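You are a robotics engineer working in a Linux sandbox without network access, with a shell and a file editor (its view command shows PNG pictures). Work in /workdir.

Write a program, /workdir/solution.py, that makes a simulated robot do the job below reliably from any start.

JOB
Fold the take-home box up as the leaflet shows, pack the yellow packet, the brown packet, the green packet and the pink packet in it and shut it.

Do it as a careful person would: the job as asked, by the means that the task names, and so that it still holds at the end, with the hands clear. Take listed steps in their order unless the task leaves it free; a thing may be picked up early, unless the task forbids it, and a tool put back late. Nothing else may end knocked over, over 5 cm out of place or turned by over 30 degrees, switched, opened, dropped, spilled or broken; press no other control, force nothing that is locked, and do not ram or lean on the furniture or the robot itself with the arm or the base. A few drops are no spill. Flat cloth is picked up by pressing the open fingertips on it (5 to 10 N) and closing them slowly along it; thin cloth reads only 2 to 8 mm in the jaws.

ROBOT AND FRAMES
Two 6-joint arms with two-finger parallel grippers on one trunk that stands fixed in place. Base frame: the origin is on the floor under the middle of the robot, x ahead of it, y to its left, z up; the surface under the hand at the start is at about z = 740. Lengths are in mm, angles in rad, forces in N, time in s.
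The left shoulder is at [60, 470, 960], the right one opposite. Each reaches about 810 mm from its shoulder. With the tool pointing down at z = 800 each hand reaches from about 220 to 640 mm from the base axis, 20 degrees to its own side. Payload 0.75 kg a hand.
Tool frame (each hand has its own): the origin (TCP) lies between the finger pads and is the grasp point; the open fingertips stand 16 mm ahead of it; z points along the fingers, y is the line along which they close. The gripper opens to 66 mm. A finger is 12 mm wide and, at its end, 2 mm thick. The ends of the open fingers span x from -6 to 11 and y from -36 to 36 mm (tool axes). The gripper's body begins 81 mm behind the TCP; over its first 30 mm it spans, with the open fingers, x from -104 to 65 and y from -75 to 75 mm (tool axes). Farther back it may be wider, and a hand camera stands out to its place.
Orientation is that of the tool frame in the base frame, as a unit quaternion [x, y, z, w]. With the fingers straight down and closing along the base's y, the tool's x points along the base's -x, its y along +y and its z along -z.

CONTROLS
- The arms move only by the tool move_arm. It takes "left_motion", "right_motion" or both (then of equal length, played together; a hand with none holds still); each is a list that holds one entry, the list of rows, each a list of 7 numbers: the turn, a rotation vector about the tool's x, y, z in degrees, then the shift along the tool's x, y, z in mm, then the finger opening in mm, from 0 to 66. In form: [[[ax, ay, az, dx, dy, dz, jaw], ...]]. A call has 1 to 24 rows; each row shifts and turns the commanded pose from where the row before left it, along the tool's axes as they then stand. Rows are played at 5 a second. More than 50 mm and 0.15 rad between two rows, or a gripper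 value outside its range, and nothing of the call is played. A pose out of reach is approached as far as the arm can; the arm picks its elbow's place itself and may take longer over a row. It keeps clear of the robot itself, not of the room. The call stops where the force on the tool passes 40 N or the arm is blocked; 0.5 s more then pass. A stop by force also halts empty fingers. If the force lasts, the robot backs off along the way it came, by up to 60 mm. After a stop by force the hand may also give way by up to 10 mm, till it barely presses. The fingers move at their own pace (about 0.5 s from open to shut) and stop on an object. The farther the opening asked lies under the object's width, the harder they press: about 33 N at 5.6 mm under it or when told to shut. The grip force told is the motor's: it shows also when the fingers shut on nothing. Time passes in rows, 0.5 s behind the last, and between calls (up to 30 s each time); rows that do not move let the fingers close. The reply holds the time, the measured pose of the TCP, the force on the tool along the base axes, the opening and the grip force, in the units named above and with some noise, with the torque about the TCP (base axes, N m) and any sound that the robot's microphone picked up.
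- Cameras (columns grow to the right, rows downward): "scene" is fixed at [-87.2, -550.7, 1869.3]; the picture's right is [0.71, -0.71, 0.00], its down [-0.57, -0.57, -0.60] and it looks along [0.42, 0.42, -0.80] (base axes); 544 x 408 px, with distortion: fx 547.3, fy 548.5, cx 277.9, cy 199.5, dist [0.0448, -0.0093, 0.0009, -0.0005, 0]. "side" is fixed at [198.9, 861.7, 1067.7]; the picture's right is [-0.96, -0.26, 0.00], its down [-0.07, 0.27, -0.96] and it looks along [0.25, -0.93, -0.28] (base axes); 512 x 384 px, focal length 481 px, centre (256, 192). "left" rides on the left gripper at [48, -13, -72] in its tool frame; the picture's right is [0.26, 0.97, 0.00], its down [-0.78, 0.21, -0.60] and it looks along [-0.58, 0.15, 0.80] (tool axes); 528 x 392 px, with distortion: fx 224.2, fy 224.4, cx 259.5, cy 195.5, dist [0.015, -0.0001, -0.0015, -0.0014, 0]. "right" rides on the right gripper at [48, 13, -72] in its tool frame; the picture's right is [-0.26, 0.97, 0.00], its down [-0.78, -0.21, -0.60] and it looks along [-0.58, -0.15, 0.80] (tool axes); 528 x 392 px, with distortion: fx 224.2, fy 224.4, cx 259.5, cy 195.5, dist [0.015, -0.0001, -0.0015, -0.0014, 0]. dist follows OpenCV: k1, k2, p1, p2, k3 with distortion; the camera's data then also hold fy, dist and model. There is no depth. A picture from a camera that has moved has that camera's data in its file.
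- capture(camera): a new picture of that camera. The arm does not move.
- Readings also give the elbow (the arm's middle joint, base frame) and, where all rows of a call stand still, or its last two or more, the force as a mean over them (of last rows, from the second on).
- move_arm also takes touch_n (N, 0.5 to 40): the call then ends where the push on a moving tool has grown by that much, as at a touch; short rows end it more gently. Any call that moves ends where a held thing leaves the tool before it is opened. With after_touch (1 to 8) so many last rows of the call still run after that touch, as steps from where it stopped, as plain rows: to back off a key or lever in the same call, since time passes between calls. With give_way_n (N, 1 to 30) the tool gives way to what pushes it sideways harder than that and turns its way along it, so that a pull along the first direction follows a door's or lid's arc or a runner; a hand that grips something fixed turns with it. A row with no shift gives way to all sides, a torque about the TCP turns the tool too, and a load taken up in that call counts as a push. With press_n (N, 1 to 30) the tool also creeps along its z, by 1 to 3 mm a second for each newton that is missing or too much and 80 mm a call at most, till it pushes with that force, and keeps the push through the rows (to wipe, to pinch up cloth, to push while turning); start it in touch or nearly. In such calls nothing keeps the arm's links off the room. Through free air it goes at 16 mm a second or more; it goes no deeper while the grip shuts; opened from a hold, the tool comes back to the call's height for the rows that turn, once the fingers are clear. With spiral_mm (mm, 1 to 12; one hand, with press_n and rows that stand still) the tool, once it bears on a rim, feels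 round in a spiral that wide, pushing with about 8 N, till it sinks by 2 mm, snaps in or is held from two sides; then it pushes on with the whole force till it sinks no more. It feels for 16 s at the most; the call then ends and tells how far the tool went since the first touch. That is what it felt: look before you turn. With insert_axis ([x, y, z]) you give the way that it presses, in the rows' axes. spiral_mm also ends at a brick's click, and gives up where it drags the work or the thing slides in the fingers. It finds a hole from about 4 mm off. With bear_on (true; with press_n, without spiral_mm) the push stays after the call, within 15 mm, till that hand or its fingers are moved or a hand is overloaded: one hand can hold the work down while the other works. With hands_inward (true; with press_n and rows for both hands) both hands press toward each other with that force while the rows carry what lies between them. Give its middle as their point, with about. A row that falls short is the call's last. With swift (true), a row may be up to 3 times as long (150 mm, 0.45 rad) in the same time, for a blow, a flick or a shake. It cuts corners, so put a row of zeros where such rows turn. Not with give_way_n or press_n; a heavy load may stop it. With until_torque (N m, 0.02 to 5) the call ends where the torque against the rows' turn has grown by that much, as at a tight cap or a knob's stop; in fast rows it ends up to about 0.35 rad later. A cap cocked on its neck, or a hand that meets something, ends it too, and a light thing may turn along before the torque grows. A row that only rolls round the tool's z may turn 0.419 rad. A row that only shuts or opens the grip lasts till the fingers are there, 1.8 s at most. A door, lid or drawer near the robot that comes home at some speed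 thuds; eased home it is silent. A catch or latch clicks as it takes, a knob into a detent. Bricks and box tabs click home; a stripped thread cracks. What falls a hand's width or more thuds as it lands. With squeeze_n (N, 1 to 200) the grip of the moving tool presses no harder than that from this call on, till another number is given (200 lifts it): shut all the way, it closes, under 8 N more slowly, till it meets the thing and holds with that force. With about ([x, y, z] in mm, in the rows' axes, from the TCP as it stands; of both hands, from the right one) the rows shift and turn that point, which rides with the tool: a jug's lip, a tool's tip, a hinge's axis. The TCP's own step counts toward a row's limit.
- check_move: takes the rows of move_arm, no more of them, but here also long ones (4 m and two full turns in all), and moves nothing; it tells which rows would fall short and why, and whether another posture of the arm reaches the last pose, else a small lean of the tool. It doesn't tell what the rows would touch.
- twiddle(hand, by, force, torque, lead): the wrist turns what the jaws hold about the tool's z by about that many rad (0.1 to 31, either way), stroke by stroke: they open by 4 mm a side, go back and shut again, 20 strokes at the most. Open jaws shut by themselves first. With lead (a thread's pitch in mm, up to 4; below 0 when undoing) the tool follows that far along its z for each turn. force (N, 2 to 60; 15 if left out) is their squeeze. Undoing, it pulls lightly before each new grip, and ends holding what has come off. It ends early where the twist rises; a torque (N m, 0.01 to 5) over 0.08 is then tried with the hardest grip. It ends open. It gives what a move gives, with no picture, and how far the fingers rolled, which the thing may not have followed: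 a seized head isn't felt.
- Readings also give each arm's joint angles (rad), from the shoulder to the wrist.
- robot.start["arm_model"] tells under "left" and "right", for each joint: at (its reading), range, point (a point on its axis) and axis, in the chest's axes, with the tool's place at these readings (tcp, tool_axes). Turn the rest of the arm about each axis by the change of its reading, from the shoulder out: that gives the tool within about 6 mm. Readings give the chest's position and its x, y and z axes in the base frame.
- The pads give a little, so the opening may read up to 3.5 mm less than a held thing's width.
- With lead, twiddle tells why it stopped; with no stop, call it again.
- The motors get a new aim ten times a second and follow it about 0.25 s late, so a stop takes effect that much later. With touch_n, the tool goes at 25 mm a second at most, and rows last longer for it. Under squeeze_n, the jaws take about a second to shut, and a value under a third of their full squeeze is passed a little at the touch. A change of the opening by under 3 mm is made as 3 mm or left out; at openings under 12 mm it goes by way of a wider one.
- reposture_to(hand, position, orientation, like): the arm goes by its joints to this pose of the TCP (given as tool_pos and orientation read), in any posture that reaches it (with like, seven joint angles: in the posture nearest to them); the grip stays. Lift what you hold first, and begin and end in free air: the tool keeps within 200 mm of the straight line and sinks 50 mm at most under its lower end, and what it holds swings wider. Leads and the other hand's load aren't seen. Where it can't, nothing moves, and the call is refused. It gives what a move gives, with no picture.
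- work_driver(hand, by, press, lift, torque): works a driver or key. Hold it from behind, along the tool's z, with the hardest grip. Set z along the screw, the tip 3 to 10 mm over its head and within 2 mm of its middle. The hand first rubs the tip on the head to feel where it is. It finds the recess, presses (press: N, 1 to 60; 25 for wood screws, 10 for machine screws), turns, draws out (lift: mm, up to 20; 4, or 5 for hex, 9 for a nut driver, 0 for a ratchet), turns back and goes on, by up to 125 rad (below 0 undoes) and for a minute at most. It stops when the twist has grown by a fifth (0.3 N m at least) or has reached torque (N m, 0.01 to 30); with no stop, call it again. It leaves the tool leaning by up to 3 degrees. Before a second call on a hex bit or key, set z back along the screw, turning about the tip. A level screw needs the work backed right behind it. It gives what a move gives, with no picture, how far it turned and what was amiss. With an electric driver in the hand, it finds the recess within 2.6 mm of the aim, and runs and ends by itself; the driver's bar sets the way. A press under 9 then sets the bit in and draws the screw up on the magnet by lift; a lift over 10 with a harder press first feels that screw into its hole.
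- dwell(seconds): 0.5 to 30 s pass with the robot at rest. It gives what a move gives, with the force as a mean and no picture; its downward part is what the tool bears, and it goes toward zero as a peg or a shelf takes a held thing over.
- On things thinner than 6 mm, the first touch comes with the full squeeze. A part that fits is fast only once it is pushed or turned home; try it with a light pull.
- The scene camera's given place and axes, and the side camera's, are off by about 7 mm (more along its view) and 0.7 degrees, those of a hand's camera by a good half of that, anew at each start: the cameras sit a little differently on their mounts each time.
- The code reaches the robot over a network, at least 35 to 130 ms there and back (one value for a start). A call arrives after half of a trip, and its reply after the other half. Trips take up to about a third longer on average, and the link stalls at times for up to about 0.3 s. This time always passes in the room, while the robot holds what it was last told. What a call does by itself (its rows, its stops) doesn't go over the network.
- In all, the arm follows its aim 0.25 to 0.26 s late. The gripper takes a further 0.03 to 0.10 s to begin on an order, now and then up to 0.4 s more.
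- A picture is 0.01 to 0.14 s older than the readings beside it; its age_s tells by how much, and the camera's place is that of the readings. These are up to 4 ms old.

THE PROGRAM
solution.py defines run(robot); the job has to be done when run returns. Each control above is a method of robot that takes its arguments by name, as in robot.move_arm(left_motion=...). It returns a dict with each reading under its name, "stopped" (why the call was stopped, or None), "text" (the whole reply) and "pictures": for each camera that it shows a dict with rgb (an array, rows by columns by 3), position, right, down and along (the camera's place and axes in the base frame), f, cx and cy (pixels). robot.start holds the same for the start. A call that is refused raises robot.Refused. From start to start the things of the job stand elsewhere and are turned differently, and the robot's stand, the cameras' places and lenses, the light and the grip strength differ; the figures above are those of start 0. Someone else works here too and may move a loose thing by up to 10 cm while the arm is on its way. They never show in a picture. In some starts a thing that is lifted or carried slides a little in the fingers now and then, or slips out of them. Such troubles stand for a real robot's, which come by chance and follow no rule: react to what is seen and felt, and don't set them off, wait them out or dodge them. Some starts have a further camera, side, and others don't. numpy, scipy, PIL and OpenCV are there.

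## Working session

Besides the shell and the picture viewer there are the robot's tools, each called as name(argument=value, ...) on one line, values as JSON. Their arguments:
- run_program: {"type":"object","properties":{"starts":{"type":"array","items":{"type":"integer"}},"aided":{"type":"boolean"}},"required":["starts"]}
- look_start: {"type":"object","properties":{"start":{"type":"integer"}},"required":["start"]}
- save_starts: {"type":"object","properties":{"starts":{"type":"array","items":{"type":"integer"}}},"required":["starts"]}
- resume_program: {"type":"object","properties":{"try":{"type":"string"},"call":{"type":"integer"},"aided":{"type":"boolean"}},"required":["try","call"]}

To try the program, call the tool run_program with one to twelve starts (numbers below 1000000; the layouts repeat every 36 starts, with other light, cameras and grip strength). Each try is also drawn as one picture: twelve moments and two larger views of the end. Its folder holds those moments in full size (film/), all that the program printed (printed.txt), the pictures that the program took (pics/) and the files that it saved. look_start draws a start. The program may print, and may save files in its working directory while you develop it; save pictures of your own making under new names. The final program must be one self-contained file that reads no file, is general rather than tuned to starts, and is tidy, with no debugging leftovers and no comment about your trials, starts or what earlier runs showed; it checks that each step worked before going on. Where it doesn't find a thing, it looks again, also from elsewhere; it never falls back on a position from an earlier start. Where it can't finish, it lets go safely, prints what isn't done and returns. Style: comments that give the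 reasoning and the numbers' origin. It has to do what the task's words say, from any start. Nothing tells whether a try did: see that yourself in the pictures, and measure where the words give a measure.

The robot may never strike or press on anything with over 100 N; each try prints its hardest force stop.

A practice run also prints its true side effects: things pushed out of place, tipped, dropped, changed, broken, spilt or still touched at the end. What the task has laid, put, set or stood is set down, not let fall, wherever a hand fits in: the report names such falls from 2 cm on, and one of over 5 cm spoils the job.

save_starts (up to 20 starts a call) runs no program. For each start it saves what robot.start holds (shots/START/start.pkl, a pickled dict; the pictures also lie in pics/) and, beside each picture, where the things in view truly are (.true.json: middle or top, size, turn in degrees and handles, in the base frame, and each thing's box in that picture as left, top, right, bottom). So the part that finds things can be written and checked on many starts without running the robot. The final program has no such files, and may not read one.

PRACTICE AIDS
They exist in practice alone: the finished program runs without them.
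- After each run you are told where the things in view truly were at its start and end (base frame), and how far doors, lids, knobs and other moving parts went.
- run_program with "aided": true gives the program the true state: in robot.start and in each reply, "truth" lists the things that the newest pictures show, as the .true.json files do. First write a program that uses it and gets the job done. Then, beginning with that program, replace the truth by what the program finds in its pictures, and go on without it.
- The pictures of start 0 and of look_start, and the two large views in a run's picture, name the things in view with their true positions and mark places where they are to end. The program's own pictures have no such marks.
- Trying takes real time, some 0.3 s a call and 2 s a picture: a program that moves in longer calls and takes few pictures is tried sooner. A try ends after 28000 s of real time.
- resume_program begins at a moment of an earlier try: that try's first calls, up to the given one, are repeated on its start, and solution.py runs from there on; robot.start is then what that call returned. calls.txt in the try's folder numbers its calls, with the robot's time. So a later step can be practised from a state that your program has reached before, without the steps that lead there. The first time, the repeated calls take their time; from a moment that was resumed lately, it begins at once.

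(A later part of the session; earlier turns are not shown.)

```bash
cd /workdir; for s in 20 7; do echo == $s; awk '/STEP.*front wall/{f=1} f' runs/052_start$s/log.txt | cut -c1-210 | sed 's/ns=[0-9]* nfe=[0-9]* nbe=[0-9]* fs=[0-9]* ffe=[0-9]* fbe=[0-9]*//' | head -52; done
```

```text
== 20
STEP call 176 t288 fold the front wall | T[377 3 1] 
   177  289 hold:1059            L[2 42 24]d[-1 -1 -1]F[3 -3 -4]w0 R[2 -161 128]d[1 2 -1]F[4 1 -1]w66 T[377 3 1] 
   178  290 hold:1060            L[-1 34 29]d[-1 -0 -1]F[-0 0 -3]w0 R[2 -161 128]d[1 2 -1]F[3 3 -1]w66 T[377 3 1] 
   179  291 hold:1061            L[-1 34 16]d[-1 -0 -1]F[-3 3 3]w0 R[2 -161 129]d[1 2 -0]F[3 2 -2]w66 T[377 3 1] 
   180  293 hold:1062            L[1 34 8]d[1 -0 2]F[5 -7 18]w0 R[2 -161 129]d[1 2 -1]F[3 2 -1]w66 T[377 3 2] 
   181  294 watch:1277           L[1 34 7]d[1 0 2]F[5 -7 20]w0 R[-3 -140 115]d[-3 -1 1]F[-4 -3 0]w66 T[377 3 2] 
  LOOK 183 q=0.78 cpu0.1 [376.6 1.5 1.5] err[-0.4 -1.5 -0.1] ns=86 nfe=86 nbe=85 fs=92(88) ffe=86 fbe=84 fw=2 wt=-1 nwg=3? fwg=-2? fl=3? 
   184  298 prise:1530           L[1 34 7]d[1 1 2]F[4 -6 20]w0 R[5 -153 76]d[-0 -1 -0]F[0 -1 1]w66 T[377 4 2] 
   185  299 prise:1531           L[0 33 7]d[0 0 2]F[4 -7 20]w0 R[6 -151 15]d[1 1 -1]F[1 0 2]w66 T[377 4 2] 
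   186  300 prise:1532           L[0 33 7]d[0 0 2]F[5 -7 19]w0 R[6 -153 7]d[1 -1 1]F[1 1 2]w66 T[377 4 2] 
   187  302 prise:1541           L[1 34 7]d[1 1 2]F[4 -5 20]w0 R[1 -143 5]d[-3 0 -2]F[-4 -6 0]w66 T[377 4 2] 
   188  303 prise:1542           L[1 35 7]d[1 2 2]F[0 6 21]w0 R[2 -142 5]d[-3 2 -1]F[-5 -20 4]w66 T[377 5 2] 
   189  307 prise:1547           L[0 35 8]d[0 2 2]F[1 5 22]w0 R[-3 -112 66]d[-8 10 -0]F[-1 -1 -4]w66 T[377 5 2] 
   190  308 prise:1556           L[0 35 8]d[0 2 2]F[1 5 22]w0 R[-3 -112 66]d[-7 10 0]F[0 -0 -3]w66 T[377 5 2] 
   191  309 prise:1557           L[1 35 8]d[1 2 2]F[2 -2 22]w0 R[4 -155 47]d[-1 -2 1]F[1 1 2]w66 T[377 5 2] 
   192  310 watch:1276           L[1 35 8]d[1 2 2]F[3 -1 21]w0 R[3 -156 73]d[-2 -2 -2]F[-1 -1 -3]w66 T[377 5 2] 
   193  314 watch:1277           L[1 35 8]d[1 2 2]F[2 -1 22]w0 R[1 -140 116]d[1 -1 1]F[4 2 -2]w66 T[377 5 2] 
  LOOK 195 q=0.78 cpu0.7 [376.6 3.0 1.8] err[-0.4 -2.0 -0.1] ns=86 nfe=86 nbe=86 fs=92(88) ffe=86 fbe=84 fw=2 wt=-1 iw=-1 nwg=4? fwg=-1? fl=3? 
STEP call 195 t314 fold the front wall | T[377 5 2] 
   196  318 prise:1530           L[0 33 8]d[0 1 2]F[2 -1 20]w0 R[4 -153 75]d[-0 -1 -1]F[1 1 2]w66 T[377 5 2] 
   197  319 prise:1531           L[0 33 8]d[0 1 2]F[3 -3 20]w0 R[7 -151 18]d[2 1 2]F[1 1 2]w66 T[377 5 2] 
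   198  321 prise:1532           L[0 33 8]d[0 1 2]F[2 -2 20]w0 R[5 -153 5]d[0 -1 -1]F[1 1 3]w66 T[377 5 2] 
   199  322 prise:1541           L[0 33 8]d[0 1 2]F[2 -3 20]w0 R[5 -145 5]d[-0 -1 0]F[-2 -5 5]w66 T[377 5 2] 
   200  323 prise:1542           L[-0 34 7]d[-0 2 1]F[-1 7 22]w0 R[5 -142 5]d[-0 2 1]F[-4 -22 12]w66 T[377 6 2] 
   201  327 prise:1547           L[1 34 7]d[1 3 2]F[0 6 20]w0 R[-4 -112 61]d[-8 10 -4]F[-0 -0 -3]w66 T[377 6 2] 
   202  328 prise:1556           L[1 34 7]d[1 3 2]F[1 6 20]w0 R[-3 -111 62]d[-8 11 -2]F[0 -2 -2]w66 T[377 6 2] 
   203  329 prise:1557           L[0 34 8]d[0 2 2]F[3 -2 24]w0 R[5 -155 42]d[0 -1 -4]F[1 1 1]w66 T[377 6 2] 
   204  330 watch:1276           L[0 34 7]d[0 3 2]F[2 -1 22]w0 R[5 -153 71]d[0 0 -4]F[-0 -1 -4]w66 T[377 6 2] 
   205  334 watch:1277           L[1 34 7]d[1 3 2]F[2 0 22]w0 R[1 -139 114]d[1 0 -1]F[5 3 -2]w66 T[377 6 2] 
  LOOK 207 q=0.77 cpu0.4 [376.6 3.9 1.8] err[-0.4 -2.1 -0.1] ns=86 nfe=85 nbe=86 fs=92(88) ffe=86 fbe=85 nwg=4? fwg=-1? fl=4? 
STEP call 207 t334 fold the front wall | T[377 6 2] 
   208  338 prise:1530           L[0 33 7]d[1 3 2]F[1 -0 21]w0 R[5 -152 75]d[0 -0 -1]F[1 1 1]w66 T[377 6 2] 
   209  339 prise:1531           L[0 33 7]d[1 3 2]F[1 1 22]w0 R[5 -151 15]d[1 0 -1]F[2 0 2]w66 T[377 6 2] 
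   210  341 prise:1532           L[0 33 7]d[1 3 2]F[2 -1 22]w0 R[5 -152 5]d[0 0 -1]F[1 1 2]w66 T[377 6 2] 
   211  342 prise:1541           L[1 33 7]d[1 3 1]F[2 -1 21]w0 R[4 -143 5]d[-1 0 1]F[-3 -9 8]w66 T[377 6 2] 
   212  343 prise:1542           L[1 34 7]d[1 3 1]F[-1 9 24]w0 R[5 -143 6]d[0 1 1]F[-5 -22 7]w66 T[377 6 2] 
   213  347 prise:1547           L[0 34 7]d[1 3 1]F[-1 6 21]w0 R[-3 -111 63]d[-8 11 -1]F[-1 -2 -3]w66 T[377 6 2]  wt=-1
   214  348 prise:1556           L[0 34 7]d[1 3 1]F[-1 7 21]w0 R[-3 -111 64]d[-8 11 -0]F[-0 1 -2]w66 T[377 6 2]  wt=-1
   215  349 prise:1557           L[0 33 7]d[0 2 2]F[-0 1 20]w0 R[2 -156 46]d[-3 -2 -0]F[1 2 1]w66 T[377 6 2]  wt=-1
   216  350 watch:1276           L[1 33 7]d[1 3 2]F[1 -2 22]w0 R[3 -156 75]d[-2 -2 0]F[-0 -1 -3]w66 T[377 6 2]  wt=-1
   217  354 watch:1277           L[1 33 7]d[1 3 2]F[1 -1 19]w0 R[0 -140 116]d[0 -1 1]F[4 4 -0]w66 T[377 6 2]  wt=-1
  LOOK 219 q=0.77 cpu0.6 [376.6 4.2 1.8] err[-0.4 -1.8 -0.0] ns=86 nfe=85 nbe=86 fs=92(88) ffe=86 fbe=85 nwg=3? fl=4? 
STEP call 219 t354 fold the front wall | T[377 6 2]  wt=-1
   220  358 prise:1530           L[1 33 7]d[1 3 2]F[1 -2 20]w0 R[4 -150 77]d[-1 2 1]F[2 1 3]w66 T[377 6 2]  wt=-1
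   221  360 prise:1531           L[1 33 7]d[1 3 2]F[1 -2 21]w0 R[5 -153 16]d[1 -1 0]F[1 2 2]w66 T[377 6 2]  wt=-1
   222  361 prise:1532           L[1 33 7]d[1 3 2]F[2 -2 18]w0 R[2 -152 5]d[-3 -0 -1]F[-1 -2 7]w66 T[377 6 2]  wt=-1
   223  362 prise:1541           L[1 33 7]d[1 3 2]F[1 -2 20]w0 R[3 -143 5]d[-2 0 1]F[-5 -9 7]w66 T[377 6 2]  wt=-1
   224  363 prise:1542           L[1 33 7]d[1 3 1]F[1 8 23]w0 R[4 -143 5]d[-1 1 1]F[-6 -22 10]w66 T[377 6 2]  wt=-1
   225  367 prise:1547           L[1 33 7]d[1 3 1]F[0 6 22]w0 R[-3 -112 61]d[-8 10 -3]F[-0 -1 -2]w66 T[377 6 2]  wt=2 iw=-2
   226  369 prise:1556           L[1 33 7]d[1 3 1]F[0 6 21]w0 R[-3 -110 62]d[-8 12 -1]F[-0 -0 -2]w66 T[377 6 2]  wt=2 iw=-2
   227  370 prise:1557           L[1 33 7]d[1 3 1]F[1 -0 21]w0 R[7 -155 44]d[2 -1 -2]F[2 2 1]w66 T[377 6 2]  wt=2 iw=-2
   228  371 watch:1276           L[1 33 8]d[1 3 3]F[2 -1 21]w0 R[4 -155 72]d[-1 -1 -3]F[-1 -1 -3]w66 T[377 6 2]  wt=2 iw=-2
== 7
STEP call 213 t345 fold the front wall | T[370 1 -3] 
   214  346 hold:1059            L[1 41 23]d[3 -1 -2]F[3 -3 -4]w0 R[-2 -162 130]d[-1 3 0]F[4 4 -2]w64 T[370 1 -3] 
   215  347 hold:1060            L[2 33 30]d[2 -1 -1]F[-0 1 -3]w0 R[-1 -162 130]d[-1 3 0]F[4 2 -1]w64 T[370 1 -3] 
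   216  348 hold:1061            L[-1 33 16]d[-1 -1 -2]F[0 -0 1]w0 R[-1 -162 130]d[-1 3 0]F[3 3 -1]w64 T[370 1 -3] 
   217  350 hold:1062            L[-1 35 5]d[-1 1 -1]F[3 -3 21]w0 R[-2 -162 130]d[-1 2 1]F[3 3 -1]w64 T[370 1 -3] 
   218  351 watch:1277           L[-1 35 4]d[-1 1 -1]F[4 -5 21]w0 R[-1 -138 117]d[-1 1 2]F[-3 -3 1]w64 T[370 1 -3] 
  LOOK 220 q=0.80 cpu0.1 [371.4 -0.7 -3.1] err[1.4 -1.7 0.0]  fw=1 wt=-3(-0) iw=-2 l=1? nwg=-2? fwg=4? fl=-3? 
   221  355 prise:1530           L[-1 34 4]d[-2 1 -1]F[4 -5 20]w0 R[7 -154 75]d[3 -2 -1]F[1 1 2]w64 T[369 1 -3] 
   222  357 prise:1531           L[-1 34 4]d[-1 1 -1]F[5 -5 19]w0 R[6 -152 17]d[1 -0 1]F[1 2 2]w64 T[369 1 -3] 
   223  358 prise:1532           L[-1 34 4]d[-1 1 -1]F[4 -4 18]w0 R[4 -155 3]d[-1 -3 -3]F[-0 -1 2]w64 T[369 1 -3] 
   224  359 prise:1541           L[-1 34 5]d[-1 1 -1]F[4 -3 19]w0 R[3 -144 1]d[-2 0 -3]F[-3 -7 4]w64 T[369 2 -3] 
   225  361 prise:1542           L[-1 35 5]d[-1 1 -1]F[1 5 21]w0 R[3 -142 2]d[-2 2 -2]F[-4 -20 8]w66 T[369 2 -3] 
   226  364 prise:1547           L[-1 36 5]d[-1 2 -1]F[2 3 20]w0 R[-3 -113 61]d[-7 9 -3]F[0 0 -3]w64 T[370 2 -3] 
   227  366 prise:1556           L[-1 36 5]d[-1 2 -1]F[3 3 18]w0 R[-2 -112 62]d[-7 10 -1]F[-0 -0 -3]w64 T[370 2 -3] 
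   228  367 prise:1557           L[-1 36 5]d[-1 2 -1]F[3 -5 18]w0 R[4 -155 41]d[-1 -1 -5]F[1 2 0]w64 T[370 2 -3] 
   229  368 watch:1276           L[-1 36 5]d[-1 2 -1]F[2 -5 17]w0 R[4 -155 72]d[-1 -1 -3]F[-1 -0 -3]w64 T[369 3 -3] 
   230  372 watch:1277           L[-1 36 5]d[-2 2 -1]F[3 -5 18]w0 R[-1 -139 112]d[-1 0 -3]F[5 2 -2]w64 T[369 3 -3] 
  LOOK 232 q=0.80 cpu0.8 [371.4 0.8 -2.9] err[2.4 -2.2 -0.1]  fw=2 wt=-3 iw=-3 nwg=-3? fwg=4? fl=-2? 
STEP call 232 t372 fold the front wall | T[369 3 -3] 
   233  376 prise:1530           L[-0 35 5]d[-1 3 -1]F[2 -5 17]w0 R[6 -151 78]d[1 1 2]F[1 0 3]w64 T[369 3 -3] 
   234  378 prise:1531           L[-0 35 5]d[-1 3 -1]F[3 -5 18]w0 R[5 -152 15]d[0 0 -1]F[0 2 2]w64 T[369 3 -3] 
   235  379 prise:1532           L[-0 35 5]d[-1 3 -1]F[2 -5 17]w0 R[5 -153 4]d[0 -2 -2]F[1 1 2]w64 T[369 3 -3] 
   236  381 prise:1541           L[-0 35 5]d[-1 3 -1]F[2 -5 18]w0 R[3 -140 5]d[-2 4 1]F[-1 -4 4]w64 T[369 3 -3] 
   237  382 prise:1542           L[-1 35 4]d[-2 3 -1]F[4 1 18]w0 R[-1 -123 9]d[-6 21 5]F[-3 -3 2]w64 T[369 3 -3] 
   238  386 prise:1547           L[-1 35 4]d[-1 3 -1]F[3 3 19]w0 R[-2 -113 63]d[-7 9 -0]F[-0 -0 -3]w64 T[369 3 -3] 
   239  387 prise:1556           L[-1 35 4]d[-1 3 -1]F[3 2 19]w0 R[-2 -113 64]d[-7 10 0]F[0 0 -3]w64 T[369 3 -3] 
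   240  388 prise:1557           L[-1 35 5]d[-1 3 -1]F[2 -2 20]w0 R[4 -155 42]d[-1 -1 -4]F[2 1 0]w64 T[369 3 -3] 
   241  390 watch:1276           L[-1 35 5]d[-1 3 -1]F[2 -3 19]w0 R[4 -155 72]d[-1 -1 -3]F[-1 0 -3]w64 T[369 3 -3] 
   242  393 watch:1277           L[-1 35 5]d[-1 3 -1]F[3 -3 20]w0 R[0 -138 115]d[0 1 0]F[4 3 -1]w64 T[369 3 -3] 
  LOOK 244 q=0.81 cpu0.5 [371.0 0.8 -2.8] err[2.0 -2.2 -0.3]  fw=2 wt=-4(-1) iw=-4(-1) nwg=-3? fwg=4? fl=-2? 
STEP call 244 t393 fold the front wall | T[369 3 -3] 
   245  397 prise:1530           L[-1 35 4]d[-2 3 -2]F[2 -3 21]w0 R[6 -152 77]d[1 -1 1]F[1 0 2]w64 T[369 3 -3] 
   246  399 prise:1531           L[-1 35 4]d[-2 3 -2]F[2 -3 20]w0 R[5 -151 17]d[1 0 1]F[1 -0 1]w64 T[369 3 -3] 
   247  400 prise:1532           L[-1 35 4]d[-2 3 -2]F[1 -2 19]w0 R[4 -152 5]d[-1 -0 -1]F[-0 1 2]w64 T[369 3 -3] 
   248  402 prise:1541           L[-1 35 4]d[-2 3 -2]F[0 -3 20]w0 R[3 -141 5]d[-2 2 0]F[-2 -5 3]w64 T[369 3 -3] 
   249  403 prise:1542           L[-1 35 5]d[-2 2 -1]F[2 3 18]w0 R[-1 -125 9]d[-6 19 4]F[-2 -4 2]w64 T[369 3 -3] 
   250  407 prise:1547           L[-1 34 5]d[-2 2 -0]F[2 0 18]w0 R[-2 -113 61]d[-7 9 -3]F[0 -2 -3]w64 T[369 3 -3] 
   251  408 prise:1556           L[-1 34 5]d[-2 2 -0]F[4 0 18]w0 R[-2 -113 62]d[-7 9 -2]F[1 -1 -3]w64 T[369 3 -3] 
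   252  410 prise:1557           L[-1 34 5]d[-2 2 -0]F[1 -2 18]w0 R[3 -155 42]d[-2 -2 -4]F[1 2 1]w64 T[369 3 -3] 
   253  410 watch:1276           L[-1 35 5]d[-2 2 -1]F[-0 -2 16]w0 R[4 -155 74]d[-0 -2 -1]F[0 -0 -3]w64 T[369 3 -3] 
   254  414 watch:1277           L[-0 35 5]d[-2 3 -1]F[-0 -1 18]w0 R[1 -139 114]d[1 -0 -1]F[4 3 -1]w64 T[369 3 -3] 
  LOOK 256 q=0.80 cpu0.6 [370.9 0.9 -2.8] err[1.9 -2.1 0.0]  fw=2 wt=-4(-1) iw=-4(-1) nwg=-4? fwg=5? fl=-1? 
STEP call 256 t414 fold the front wall | T[369 3 -3] 
   257  419 prise:1530           L[-1 35 5]d[-2 3 -1]F[-2 -0 18]w0 R[4 -154 77]d[-1 -2 1]F[1 1 3]w64 T[369 3 -3] 
   258  420 prise:1531           L[-1 35 5]d[-2 3 -1]F[-0 -0 18]w0 R[6 -151 16]d[1 1 0]F[0 1 2]w64 T[369 3 -3] 
   259  422 prise:1532           L[-0 35 5]d[-1 3 -1]F[-0 -1 18]w0 R[5 -152 5]d[-0 -1 -1]F[-0 -0 2]w64 T[369 3 -3] 
   260  423 prise:1541           L[-0 35 5]d[-1 3 -1]F[-1 -0 19]w0 R[2 -143 2]d[-3 0 -2]F[-3 -8 3]w64 T[369 3 -3] 
   261  424 prise:1542           L[-1 35 5]d[-2 3 -1]F[2 7 24]w0 R[3 -142 3]d[-2 1 -2]F[-4 -22 6]w66 T[369 4 -3] 
   262  428 prise:1547           L[-1 36 4]d[-2 4 -2]F[2 5 21]w0 R[-4 -113 60]d[-9 10 -4]F[-1 -1 -4]w64 T[369 4 -3] 
   263  430 prise:1556           L[-1 35 5]d[-2 3 -1]F[2 4 19]w0 R[-4 -112 62]d[-8 10 -2]F[2 1 -2]w64 T[369 4 -3] 
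   264  431 prise:1557           L[-1 35 4]d[-2 3 -2]F[0 -2 20]w0 R[1 -157 39]d[-3 -3 -7]F[1 3 -1]w64 T[369 4 -3] 
   265  432 watch:1276           L[-0 35 5]d[-1 3 -0]F[-0 -2 19]w0 R[3 -156 70]d[-2 -2 -5]F[-0 -0 -2]w64 T[369 4 -3] 
```

```bash
cd /workdir && for s in 3 0; do echo == $s; awk '/STEP.*front wall/{f=1} f' runs/052_start$s/log.txt | cut -c1-230 | sed -E 's/(ns|nfe|nbe|fs|ffe|fbe)=[0-9]+\?? ?//g' | head -75; done
```

```text
== 3
STEP call 234 t376 fold the front wall | T[368 -3 -2] 
   235  377 hold:1059            L[0 42 24]d[-0 1 -1]F[2 -2 -3]w0 R[2 -153 188]d[1 1 -0]F[1 1 -3]w66 T[368 -3 -2] 
   236  378 hold:1060            L[-2 36 28]d[-2 2 -3]F[-1 2 -1]w0 R[1 -152 189]d[1 2 1]F[-0 -0 -2]w66 T[368 -3 -2] 
   237  379 hold:1061            L[0 33 19]d[0 -1 1]F[-2 2 2]w0 R[1 -152 189]d[1 2 1]F[1 0 -2]w66 T[368 -3 -2] 
   238  381 hold:1062            L[2 35 5]d[2 1 -0]F[5 -5 20]w0 R[2 -152 190]d[1 2 1]F[1 1 -2]w66 T[368 -3 -2] 
   239  382 watch:1277           L[1 34 5]d[1 1 -1]F[3 -4 21]w0 R[0 -138 115]d[0 1 0]F[1 1 1]w66 T[368 -3 -2] 
  LOOK 241 q=0.72 cpu0.3 [372.9 2.8 -1.6] err[4.9 5.8 0.3] (85) (85) fw=2 wt=-4(-0) iw=-1 bw=1 l=-1 nwg=-2? fwg=3? fl=-5? 
   242  386 prise:1530           L[1 34 6]d[1 1 -0]F[4 -4 19]w0 R[4 -154 76]d[-1 -2 -0]F[1 0 2]w66 T[367 -3 -2] 
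   243  387 prise:1531           L[0 34 5]d[1 1 -1]F[3 -4 19]w0 R[4 -152 16]d[-0 -1 0]F[0 0 2]w66 T[367 -3 -2] 
   244  389 prise:1532           L[0 34 5]d[1 1 -1]F[3 -4 18]w0 R[3 -153 4]d[-1 -2 -2]F[-2 -1 1]w66 T[367 -3 -2] 
   245  390 prise:1541           L[0 34 5]d[1 1 -1]F[4 -4 20]w0 R[5 -143 5]d[0 1 1]F[-4 -10 7]w66 T[367 -3 -2] 
   246  391 prise:1542           L[0 35 5]d[1 2 -1]F[0 8 22]w0 R[5 -143 4]d[0 1 0]F[-3 -23 10]w66 T[367 -2 -2] 
   247  395 prise:1547           L[1 35 5]d[1 2 -1]F[3 5 22]w0 R[-1 -110 64]d[-6 12 0]F[-0 -1 -3]w66 T[367 -2 -2] wt=4 iw=-2
   248  396 prise:1556           L[1 35 5]d[1 2 -1]F[2 3 23]w0 R[-1 -110 66]d[-6 12 2]F[0 1 -3]w66 T[367 -2 -2] wt=4 iw=-2
   249  397 prise:1557           L[1 35 5]d[1 2 -1]F[-1 2 21]w0 R[6 -153 44]d[1 0 -2]F[1 0 2]w66 T[367 -2 -2] wt=4 iw=-1
   250  398 watch:1276           L[1 35 5]d[1 2 -1]F[1 -1 20]w0 R[5 -152 74]d[1 2 -1]F[0 -0 -3]w66 T[367 -2 -2] wt=4 iw=-1
   251  402 watch:1277           L[1 35 5]d[1 2 -1]F[0 0 21]w0 R[2 -139 115]d[2 1 0]F[5 3 -1]w66 T[367 -2 -2] wt=4 iw=-1
  LOOK 253 q=0.72 cpu0.5 [372.7 3.1 -1.5] err[5.7 5.1 0.4] (85) (85) fw=4(-0) wt=-5(4)* iw=-5(-1) bw=2 l=-1? nwg=-2? fwg=3? fl=-4? 
STEP call 253 t402 fold the front wall | T[367 -2 -2] wt=4 iw=-1
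   254  406 prise:1530           L[1 35 5]d[1 2 -1]F[-0 0 22]w0 R[4 -152 76]d[-0 -0 0]F[1 1 2]w66 T[367 -2 -2] wt=4 iw=-1
   255  407 prise:1531           L[1 35 5]d[1 2 -1]F[-0 1 22]w0 R[4 -152 17]d[-1 -1 1]F[1 0 2]w66 T[367 -2 -2] wt=4 iw=-1
   256  409 prise:1532           L[1 35 5]d[1 2 -1]F[2 -1 21]w0 R[3 -154 4]d[-2 -3 -2]F[-4 -3 6]w66 T[367 -2 -2] wt=4 iw=-1
   257  410 prise:1541           L[1 35 5]d[1 2 -1]F[1 0 22]w0 R[6 -143 5]d[1 1 1]F[-5 -11 8]w66 T[367 -2 -2] wt=4 iw=-1
   258  411 prise:1542           L[1 34 5]d[1 1 -1]F[2 8 24]w0 R[6 -142 5]d[1 1 1]F[-6 -25 13]w66 T[367 -2 -2] wt=4 iw=-2
   259  415 prise:1547           L[1 35 5]d[1 2 -0]F[0 6 22]w0 R[4 -117 61]d[-1 5 -2]F[2 -5 -2]w66 T[367 -2 -2] fw=27 wt=21 iw=12
   260  416 prise:1556           L[1 35 5]d[1 2 -0]F[2 5 22]w0 R[4 -117 62]d[-1 5 -1]F[1 -5 -2]w66 T[367 -2 -2] fw=27 wt=21 iw=12
   261  417 prise:1557           L[1 35 5]d[1 2 -1]F[-1 1 22]w0 R[5 -156 41]d[-0 -2 -5]F[1 1 0]w66 T[367 -2 -2] fw=8 wt=7
   262  418 watch:1276           L[1 35 5]d[1 2 -1]F[-2 0 20]w0 R[4 -153 74]d[-1 0 -1]F[1 -0 -2]w66 T[367 -2 -2] fw=8 wt=7
   263  422 watch:1277           L[1 35 5]d[1 2 -1]F[0 1 20]w0 R[3 -139 114]d[3 0 -1]F[4 2 -2]w66 T[367 -2 -2] fw=8 wt=7
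  LOOK 265 q=0.74 cpu0.7 [372.7 4.1 -1.4] err[5.7 6.1 0.5] (85) (85) fw=11(8) wt=-2(7)* iw=-2 bw=1 l=-2? nwg=-3? fwg=4? fl=-4? 
STEP call 265 t422 fold the front wall | T[367 -2 -2] fw=8 wt=7
   266  426 raise_front:1742     L[1 34 5]d[1 2 -1]F[0 2 21]w0 R[-1 -154 69]d[-1 -1 -1]F[1 -0 2]w66 T[367 -2 -2] fw=8 wt=7
   267  427 raise_front:1743     L[0 34 5]d[0 2 -1]F[-0 1 20]w0 R[1 -151 15]d[1 1 1]F[-2 -3 2]w66 T[367 -2 -2] fw=8 wt=7
   268  431 raise_front:1744     L[0 34 5]d[0 2 -1]F[1 1 21]w0 R[0 -49 89]d[0 2 1]F[-1 -5 1]w66 T[367 -2 -2] fw=85 wt=15 iw=6
   269  432 raise_front:1745     L[0 34 5]d[0 2 -1]F[0 1 21]w0 R[-3 -57 108]d[-3 -1 -5]F[2 0 -2]w66 T[367 -2 -2] fw=44 wt=8 iw=1
   270  436 watch:1277           L[0 34 5]d[0 2 -1]F[-0 0 20]w0 R[2 -138 116]d[2 1 1]F[2 3 -2]w66 T[367 -2 -2] fw=43 wt=8 iw=1
  LOOK 272 q=0.74 cpu0.6 [372.2 5.0 -1.4] err[5.2 7.0 0.4] (85) fw=44 wt=2(8) iw=3 bw=2 l=-2? nwg=-3? fwg=4? fl=-4? 
STEP call 272 t436 fold the front wall | T[367 -2 -2] fw=43 wt=8 iw=1
   273  437 press:1069           L[1 33 5]d[0 2 -1]F[-1 1 16]w0 R[2 -139 115]d[2 1 0]F[3 2 -2]w66 T[367 -2 -2] fw=43 wt=8 iw=1
   274  441 roll_front:1764      L[1 33 5]d[0 2 -1]F[-0 -0 15]w0 R[1 -188 105]d[1 -1 -0]F[3 1 -3]w45 T[367 -2 -2] fw=43 wt=8 iw=1
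   275  442 roll_front:1765      L[1 33 5]d[0 2 -1]F[1 -0 15]w0 R[1 -177 24]d[1 1 1]F[-2 -2 2]w45 T[367 -2 -2] fw=43 wt=8 iw=1
   276  444 roll_front:1766      L[1 33 5]d[0 2 -1]F[1 0 15]w0 R[-3 -105 65]d[-3 0 -0]F[-3 -5 2]w44 T[367 -2 -2] fw=85 wt=11 iw=3
   277  446 roll_front:1774      L[1 33 5]d[1 2 -1]F[1 -1 15]w0 R[-2 -82 55]d[-2 -2 -2]F[-3 -4 7]w42 T[367 -2 -2] fw=91 wt=32 iw=12
   278  448 roll_front:1774      L[1 33 5]d[0 2 -1]F[0 -0 14]w0 R[-3 -77 35]d[-3 -5 -5]F[-1 -3 4]w41 T[367 -2 -2] fw=86 wt=93 iw=11
   279  450 roll_front:1774      L[1 33 5]d[1 2 -1]F[1 -1 13]w0 R[-2 -76 24]d[-2 -2 -1]F[-2 -2 8]w31 T[367 -2 -2] fw=88 wt=98 iw=37
   280  452 roll_front:1776      L[1 33 5]d[1 2 -1]F[1 0 15]w0 R[-1 -73 13]d[-1 -1 2]F[-3 -3 6]w34 T[367 -2 -2] fw=88 wt=98 iw=44
     !! 281 stopped in row 3 (right hand): the held thing left the tool; the commanded pose is now the measured one ['stopped in row 3 (right hand): the held thing left the tool; the commanded pose is now the measured one']
   281  453 roll_front:1778      L[1 33 6]d[1 2 0]F[-1 1 3]w0 R[-1 -76 12]d[-1 -1 1]F[-0 0 3]w25 T[367 -2 -2] fw=88 wt=98 iw=57
>> Trouble when trying to fold the front wall: stopped in row 3 (right hand): the held thing left the tool; the commanded pose is now the measured one
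   282  454 withdraw:2050        L[2 33 6]d[1 -0 0]F[-2 -1 2]w0 R[-1 -76 12]d[0 0 0]F[1 2 -0]w25 T[367 -2 -2] fw=88 wt=97 iw=57
   283  456 withdraw:2052        L[5 60 47]d[4 0 -1]F[3 -3 -3]w0 R[-1 -76 12]d[-0 0 -0]F[1 -0 1]w25 T[367 -2 -2] fw=88 wt=97 iw=57
   284  457 withdraw:2050        L[5 60 48]d[4 1 0]F[3 -3 -3]w0 R[-3 -77 11]d[-2 -1 -0]F[0 2 0]w36 T[366 -7 -2] fw=88 wt=95 iw=47
   285  458 withdraw:2052        L[4 61 48]d[3 1 -0]F[3 -2 -2]w0 R[-13 -77 57]d[-4 -1 -4]F[1 1 -3]w37 T[355 -9 -2]/5 fw=87 wt=90 iw=47 bw=-1
   286  459 stand_by:1265        L[3 61 109]d[1 1 -1]F[-0 0 -3]w0 R[-14 -76 58]d[-4 -0 -3]F[1 -1 -3]w36 T[355 -8 -2]/4 fw=87 wt=89 iw=49 bw=-2
   287  461 stand_by:1265        L[3 61 110]d[1 1 -0]F[0 -1 -1]w0 R[-15 -78 105]d[-5 -2 -5]F[0 -0 -4]w36 T[354 -9 -2]/4 fw=87 wt=89 iw=49 bw=-2
   288  464 stand_by:1268        T[401 -61 -26] fw=49 wt=56 iw=29
  LOOK 291 q=0.70 cpu3.6 [405.1 -55.1 -24.9] err[4.1 5.9 0.7] (87) fw=50 wt=48(56)* iw=49(29)* bw=2 l=-1 nwg=-3(0) fwg=4? fl=-4(1) 
STEP call 291 t464 fold the front wall | T[401 -61 -26] fw=49 wt=56 iw=29
   292  470 hold:1060            L[-2 33 95]d[-2 -1 -0]F[-8 2 1]w0 T[401 -61 -26] fw=49 wt=56 iw=29
   293  472 hold:1061            L[1 32 18]d[1 -1 0]F[-6 2 2]w0 T[401 -61 -26] fw=49 wt=56 iw=29
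   294  474 hold:1062            L[0 34 5]d[0 -0 -1]F[-3 -2 14]w0 T[402 -62 -26] fw=49 wt=56 iw=29
   295  475 watch:1277           L[0 34 5]d[0 -0 -1]F[-2 -0 15]w0 R[-2 -139 117]d[-2 -0 2]F[1 1 3]w66 T[402 -61 -26] fw=49 wt=56 iw=29
  LOOK 297 q=0.72 cpu0.1 [407.0 -54.6 -25.0] err[5.0 6.4 0.6] (87) (85) (85) fw=49 wt=45(56)* iw=47(29)* bw=1 nwg=-3? fwg=3? fl=-4? 
     !! 298 None ['right hand out of reach, approached as far as the arm can: row 12 (row 12: joint 6 at its end (1 is at the shoulder); short by 9.0 mm and 0.035 rad)']
   298  479 roll_front:1764      L[-2 32 5]d[-0 -0 -1]F[-2 -0 15]w0 R[-6 -113 106]d[-6 -3 1]F[-0 -2 0]w66 T[402 -61 -26] fw=49 wt=56 iw=29
     !! 299 None ['right hand out of reach, approached as far as the arm can: row 1 (row 1: joint 6 at its end (1 is at the shoulder); short by 39.0 mm and 0.017 rad)']
   299  480 roll_front:1765      L[-1 32 6]d[0 -0 -0]F[-1 -1 16]w0 R[-7 -115 100]d[-7 -15 64]F[-1 -2 2]w66 T[402 -61 -26] fw=49 wt=56 iw=29
   300  481 roll_front:1766      L[-1 32 6]d[0 -0 -0]F[-1 -1 16]w0 R[16 -75 123]d[16 -10 65]F[0 -4 0]w66 T[402 -61 -26] fw=49 wt=56 iw=29
   301  483 roll_front:1774      L[-1 32 6]d[0 -0 -0]F[-1 -0 15]w0 R[12 -93 90]d[12 -21 50]F[-1 -4 1]w43 T[402 -61 -26] fw=49 wt=56 iw=29
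   302  485 roll_front:1774      L[-1 32 5]d[0 -0 -0]F[-1 -1 16]w0 R[12 -92 75]d[12 -18 50]F[-2 -4 0]w31 T[402 -61 -26] fw=49 wt=56 iw=29
   303  487 roll_front:1776      L[-1 32 5]d[0 -0 -0]F[-1 -1 16]w0 R[13 -87 66]d[13 -15 55]F[-1 -5 0]w35 T[402 -61 -26] fw=49 wt=56 iw=29
   304  488 roll_front:1778      L[-1 32 5]d[0 -0 -0]F[-1 -1 16]w0 R[12 -91 61]d[12 -16 50]F[2 2 1]w26 T[402 -61 -26] fw=49 wt=56 iw=29
   305  489 roll_front:1778      L[-1 32 5]d[0 -0 -0]F[-1 0 15]w0 R[11 -96 59]d[11 -18 48]F[0 2 0]w20 T[402 -61 -26] fw=47 wt=56 iw=29
   306  490 roll_front:1778      L[-1 32 5]d[0 -0 -0]F[-1 -1 15]w0 R[9 -99 55]d[9 -18 44]F[1 4 -1]w14 T[402 -61 -26] fw=43 wt=54 iw=29
   307  492 roll_front:1778      L[-1 32 5]d[0 -0 -1]F[3 -2 17]w0 R[10 -105 52]d[10 -22 41]F[1 1 3]w10 T[402 -61 -26] fw=36 wt=59 iw=26
== 0
STEP call 196 t328 fold the front wall | T[378 6 -1] 
   197  330 hold:1059            L[0 42 25]d[0 1 -0]F[2 -2 -3]w0 R[-2 -162 132]d[-1 2 3]F[4 2 -0]w66 T[378 7 -1] 
   198  331 hold:1060            L[2 34 32]d[2 0 1]F[-1 1 -2]w0 R[-2 -162 133]d[-1 2 4]F[3 2 -0]w66 T[378 7 -1] 
   199  332 hold:1061            L[-1 35 18]d[-1 1 0]F[1 0 2]w0 R[-2 -162 133]d[-1 2 4]F[2 2 -2]w66 T[378 7 -1] 
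   200  334 hold:1062            L[-0 34 6]d[-0 -0 0]F[4 -6 20]w0 R[-3 -162 132]d[-1 2 3]F[4 1 -2]w66 T[378 7 -1] 
   201  335 watch:1277           L[-0 34 6]d[-0 -0 0]F[4 -5 20]w0 R[-0 -141 115]d[-0 -2 0]F[-3 -2 1]w66 T[378 7 -1] 
  LOOK 203 q=0.79 cpu0.1 [379.9 3.8 -0.9] err[1.9 -3.2 -0.0] (85) fw=2 wt=-3(-0) iw=-2 nwg=-3? fwg=4? fl=-6? 
   204  339 prise:1530           L[-1 33 6]d[-1 -0 0]F[4 -4 20]w0 R[6 -152 74]d[1 -1 -1]F[0 1 2]w66 T[378 7 -1] 
   205  340 prise:1531           L[-1 33 6]d[-1 -0 0]F[4 -5 19]w0 R[5 -152 17]d[1 -0 1]F[-0 1 2]w66 T[378 7 -1] 
   206  342 prise:1532           L[-1 33 6]d[-1 -0 0]F[4 -4 19]w0 R[5 -152 5]d[1 0 -1]F[1 0 2]w66 T[378 7 -1] 
   207  343 prise:1541           L[-1 33 6]d[-1 -0 0]F[3 -3 21]w0 R[2 -141 3]d[-2 2 -2]F[-2 -8 3]w66 T[378 7 -1] 
   208  344 prise:1542           L[-1 33 6]d[-1 0 -0]F[2 7 24]w0 R[3 -141 2]d[-2 3 -2]F[-4 -21 5]w66 T[378 8 -1] 
   209  348 prise:1547           L[-0 33 6]d[-1 0 1]F[3 3 21]w0 R[-2 -110 65]d[-7 12 1]F[-1 -1 -3]w66 T[378 8 -1] fw=6 wt=-1
   210  350 prise:1556           L[-0 33 6]d[-1 0 1]F[4 4 20]w0 R[-2 -110 66]d[-7 13 2]F[1 -0 -2]w66 T[378 8 -1] fw=6 wt=-1
   211  351 prise:1557           L[-0 34 6]d[-1 1 0]F[3 -0 21]w0 R[3 -153 43]d[-1 0 -3]F[1 2 1]w66 T[378 8 -1] fw=6 wt=-1
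   212  352 watch:1276           L[0 34 6]d[-0 1 1]F[3 -1 22]w0 R[4 -153 74]d[-1 0 -1]F[-0 -0 -4]w66 T[378 8 -1] fw=6 wt=-1
   213  355 watch:1277           L[-0 34 6]d[-1 1 0]F[3 -2 21]w0 R[-0 -137 116]d[-0 2 1]F[3 3 -1]w66 T[378 8 -1] fw=6 wt=-1
  LOOK 215 q=0.78 cpu0.4 [380.0 5.1 -0.7] err[2.0 -2.9 -0.1] fw=8(6) wt=-5(-1) iw=-5(-1) nwg=-3? fwg=4? fl=-6? 
STEP call 215 t355 fold the front wall | T[378 8 -1] fw=6 wt=-1
   216  359 prise:1530           L[-0 33 6]d[-1 1 0]F[3 -2 22]w0 R[6 -153 76]d[2 -1 -0]F[1 1 2]w66 T[378 8 -1] fw=6 wt=-1
   217  361 prise:1531           L[-0 33 6]d[-1 1 0]F[3 -3 21]w0 R[6 -151 16]d[1 0 0]F[0 1 2]w66 T[378 8 -1] fw=6 wt=-1
   218  362 prise:1532           L[-0 33 6]d[-1 1 0]F[2 -2 21]w0 R[4 -152 4]d[-0 -1 -1]F[-0 -0 1]w66 T[378 8 -1] fw=6 wt=-1
   219  364 prise:1541           L[-0 33 6]d[-1 1 0]F[2 -3 21]w0 R[3 -141 3]d[-2 2 -1]F[-2 -7 2]w66 T[378 8 -1] fw=5 wt=-1
   220  365 prise:1542           L[-0 33 6]d[-1 1 0]F[1 5 22]w0 R[3 -140 2]d[-2 3 -2]F[-4 -18 7]w66 T[378 9 -1] fw=5 wt=-2 iw=-2
   221  369 prise:1547           L[-1 33 6]d[-1 2 0]F[-1 5 21]w0 R[1 -116 62]d[-4 6 -1]F[2 -3 -2]w66 T[378 9 -1] fw=37 wt=9 iw=7
   222  371 prise:1556           L[-1 33 6]d[-1 2 0]F[1 6 21]w0 R[0 -114 63]d[-4 8 -0]F[2 -2 -2]w66 T[378 9 -1] fw=38 wt=9 iw=7
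   223  372 prise:1557           L[-1 33 6]d[-1 2 0]F[2 -0 20]w0 R[3 -154 42]d[-2 -0 -4]F[1 2 1]w66 T[378 9 -1] fw=14
   224  373 watch:1276           L[-1 33 6]d[-2 2 -0]F[3 -2 22]w0 R[4 -154 75]d[-1 -0 -0]F[1 -1 -3]w66 T[378 9 -1] fw=14
   225  376 watch:1277           L[-1 33 6]d[-2 2 -0]F[3 -2 21]w0 R[-1 -136 117]d[-1 3 2]F[3 2 -2]w66 T[378 9 -1] fw=14
  LOOK 227 q=0.79 cpu0.4 [380.2 6.8 -0.5] err[2.2 -2.2 0.1] fw=14 wt=-3(0) iw=-3(0) nwg=-3? fwg=4? fl=-6? 
STEP call 227 t376 fold the front wall | T[378 9 -1] fw=14
   228  380 raise_front:1742     L[-1 32 5]d[-2 2 -0]F[3 -3 21]w0 R[1 -153 69]d[1 -0 -1]F[1 -1 1]w66 T[378 9 -1] fw=14
   229  382 raise_front:1743     L[-1 31 7]d[-2 1 1]F[2 -3 21]w0 R[1 -151 14]d[1 -0 0]F[-2 -1 2]w66 T[378 9 -1] fw=14
   230  386 raise_front:1744     L[-1 31 7]d[-2 1 1]F[2 -1 21]w0 R[-0 -49 89]d[-0 1 1]F[-2 -5 -0]w66 T[378 9 -1] fw=89 wt=7 iw=6
   231  387 raise_front:1745     L[-1 31 7]d[-2 1 1]F[3 -2 20]w0 R[-2 -54 113]d[-2 2 0]F[-0 -0 -2]w66 T[378 9 -1] fw=46 iw=1
   232  390 watch:1277           L[-1 31 7]d[-2 1 1]F[1 -2 21]w0 R[1 -135 119]d[1 4 4]F[3 4 -2]w66 T[378 9 -1] fw=45 iw=1
  LOOK 234 q=0.79 cpu0.7 [380.4 7.3 -0.5] err[2.4 -1.7 0.2] fw=44 nwg=-4? fwg=4? fl=-6? 
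STEP call 234 t390 fold the front wall | T[378 9 -1] fw=45 iw=1
   235  392 press:1069           L[-1 31 7]d[-2 2 1]F[-1 -0 15]w0 R[0 -137 118]d[1 3 3]F[3 3 -3]w66 T[378 9 -1] fw=45 iw=1
   236  396 roll_front:1764      L[-1 31 6]d[-2 2 0]F[0 2 16]w0 R[0 -187 106]d[0 1 1]F[3 1 -2]w42 T[378 9 -1] fw=45 iw=1
   237  398 roll_front:1765      L[-1 31 6]d[-2 2 0]F[1 0 16]w0 R[-1 -177 22]d[-1 1 -0]F[-2 -1 2]w42 T[378 9 -1] fw=45 iw=1
   238  400 roll_front:1766      L[-1 31 6]d[-2 2 0]F[-0 1 16]w0 R[1 -105 66]d[1 0 1]F[-1 -3 1]w42 T[378 9 -1] fw=88 wt=4 iw=3
   239  401 roll_front:1774      L[-1 31 6]d[-2 2 0]F[0 0 16]w0 R[-1 -83 55]d[-1 -2 -2]F[-3 -5 6]w42 T[378 9 -1] fw=91 wt=28 iw=13
   240  404 roll_front:1774      L[-1 31 6]d[-2 2 0]F[0 1 16]w0 R[0 -75 36]d[0 -2 -4]F[-2 -2 5]w41 T[378 9 -1] fw=85 wt=87 iw=11
   241  406 roll_front:1774      L[-1 31 6]d[-2 2 0]F[-0 -0 16]w0 R[1 -74 26]d[1 0 1]F[-5 -3 6]w31 T[378 9 -1] fw=88 wt=97 iw=29
   242  407 roll_front:1776      L[-1 31 6]d[-2 2 0]F[1 2 16]w0 R[5 -70 17]d[5 2 6]F[-6 -7 8]w35 T[378 9 -1] fw=88 wt=98 iw=37
     !! 243 stopped in row 3 (right hand): the held thing left the tool; the commanded pose is now the measured one ['stopped in row 3 (right hand): the held thing left the tool; the commanded pose is now the measured one']
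   243  409 roll_front:1778      L[-1 31 6]d[-1 2 0]F[-2 3 7]w0 R[6 -75 14]d[6 0 3]F[-1 -2 1]w25 T[378 9 -0] fw=91 wt=98 iw=50
>> Trouble when trying to fold the front wall: stopped in row 3 (right hand): the held thing left the tool; the commanded pose is now the measured one
   244  410 withdraw:2050        L[-0 31 7]d[0 -0 1]F[2 -1 1]w0 R[6 -74 14]d[-1 0 0]F[-1 -2 1]w25 T[378 9 -1] fw=91 wt=98 iw=50
   245  412 withdraw:2052        L[-2 57 51]d[-2 -2 3]F[4 -3 -4]w0 R[6 -74 14]d[-1 0 0]F[-0 -1 1]w25 T[378 9 -0] fw=91 wt=98 iw=50
   246  413 withdraw:2050        L[-2 57 51]d[-2 -2 3]F[3 -3 -3]w0 R[6 -73 15]d[0 1 1]F[-2 -1 1]w36 T[379 9 -0] fw=90 wt=96 iw=43
   247  414 withdraw:2052        L[-3 57 51]d[-3 -1 3]F[3 -3 -3]w0 R[-1 -77 65]d[2 -2 1]F[4 5 -3]w35 T[372 3 -2]/9 fw=78 wt=79 iw=36 bw=5
   248  416 stand_by:1265        L[-4 56 112]d[-3 -2 2]F[-0 -0 -3]w0 R[-2 -77 65]d[2 -3 1]F[3 4 -2]w35 T[372 3 -2]/9 fw=78 wt=79 iw=36 bw=5
   249  417 stand_by:1265        L[-4 56 113]d[-3 -2 3]F[1 -1 -2]w0 R[1 -76 112]d[4 -2 2]F[0 -1 -3]w35 T[373 7 -1] fw=52 wt=56 iw=26
   250  421 stand_by:1268        T[373 7 -1] fw=52 wt=56 iw=26
  LOOK 253 q=0.59 cpu2.1 [374.6 4.5 -1.2] err[1.6 -2.5 0.1] (87) fw=89(52)* wt=90(56)* iw=90(26)* bw=1 nwg=-3(0) fwg=3(0) fl=-6(0) 
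STEP call 253 t421 fold the front wall | T[373 7 -1] fw=52 wt=56 iw=26
   254  426 hold:1060            L[-2 31 95]d[-2 -3 -0]F[-3 3 1]w0 T[373 7 -1] fw=52 wt=56 iw=26
   255  428 hold:1061            L[-0 33 19]d[-0 -1 1]F[-2 1 2]w0 T[373 7 -1] fw=52 wt=56 iw=26
   256  429 hold:1062            L[1 34 7]d[1 0 1]F[2 -4 14]w0 T[373 7 -1] fw=52 wt=56 iw=26
   257  431 watch:1277           L[-0 34 6]d[-0 0 1]F[2 -4 15]w0 R[0 -137 115]d[0 2 0]F[-3 -3 1]w64 T[373 7 -1] fw=52 wt=56 iw=26
  LOOK 259 q=0.79 cpu1.2 [374.8 5.8 -1.2] err[1.8 -1.2 0.1] (87) fw=50 wt=45(56)* iw=46(26)* nwg=-3? fwg=3? fl=-6? 
   260  436 roll_front:1764      L[-0 33 6]d[0 0 1]F[2 -3 15]w0 R[-0 -110 107]d[-0 -0 2]F[1 0 -0]w64 T[373 7 -1] fw=52 wt=56 iw=26
   261  437 roll_front:1765      L[-0 33 6]d[0 0 1]F[2 -3 15]w0 R[-1 -99 37]d[-1 1 2]F[-2 -3 2]w64 T[373 7 -1] fw=52 wt=56 iw=26
   262  439 roll_front:1766      L[1 34 6]d[1 1 0]F[-0 1 18]w0 R[-2 -65 59]d[-2 0 0]F[-5 -12 4]w64 T[373 7 -1] fw=91 wt=56 iw=26
     !! 263 stopped in row 2 (left hand): the force on the tool passed its limit at 40 N (the readings are from after the stop); the commanded pose is now the measured one ['stopped in row 2 (left hand): the force on the tool pass
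   263  440 roll_front:1774      L[2 35 7]d[2 2 1]F[0 1 6]w1 R[0 -67 55]d[0 5 15]F[-0 -1 -0]w46 T[376 15 -0] fw=86 wt=56 iw=26
>> Trouble when trying to fold the front wall: stopped in row 2 (left hand): the force on the tool passed its limit at 40 N (the readings are from after the stop); the commanded pose is now the measured one
   264  441 withdraw:2050        L[2 34 8]d[1 -0 1]F[1 0 2]w0 R[1 -67 55]d[1 0 1]F[-0 -1 -0]w46 T[376 19 -1]/1 fw=81 wt=56 iw=26
   265  443 withdraw:2052        L[2 61 49]d[0 -1 0]F[3 -4 -2]w0 R[1 -67 55]d[1 0 1]F[-0 0 0]w46 T[376 35 -0] fw=55 wt=56 iw=26
   266  444 withdraw:2050        L[1 62 48]d[-0 -0 -1]F[3 -3 -2]w0 R[1 -68 54]d[1 -1 -1]F[-1 -1 -1]w56 T[376 35 -0] fw=52 wt=56 iw=26
   267  445 withdraw:2052        L[1 62 48]d[-0 -0 -1]F[2 -3 -3]w0 R[-9 -101 91]d[-0 -2 -1]F[3 4 -3]w56 T[376 35 -0] fw=52 wt=56 iw=26
   268  446 stand_by:1265        L[0 61 109]d[-1 -1 -1]F[-1 -0 -2]w0 R[-9 -101 91]d[-0 -2 -1]F[3 3 -2]w56 T[376 35 -0] fw=52 wt=56 iw=26
   269  448 stand_by:1265        L[1 61 110]d[-1 -1 -0]F[0 -0 -3]w0 R[-9 -100 109]d[-1 -1 -1]F[-0 -0 -2]w56 T[376 35 -0] fw=52 wt=56 iw=26
```

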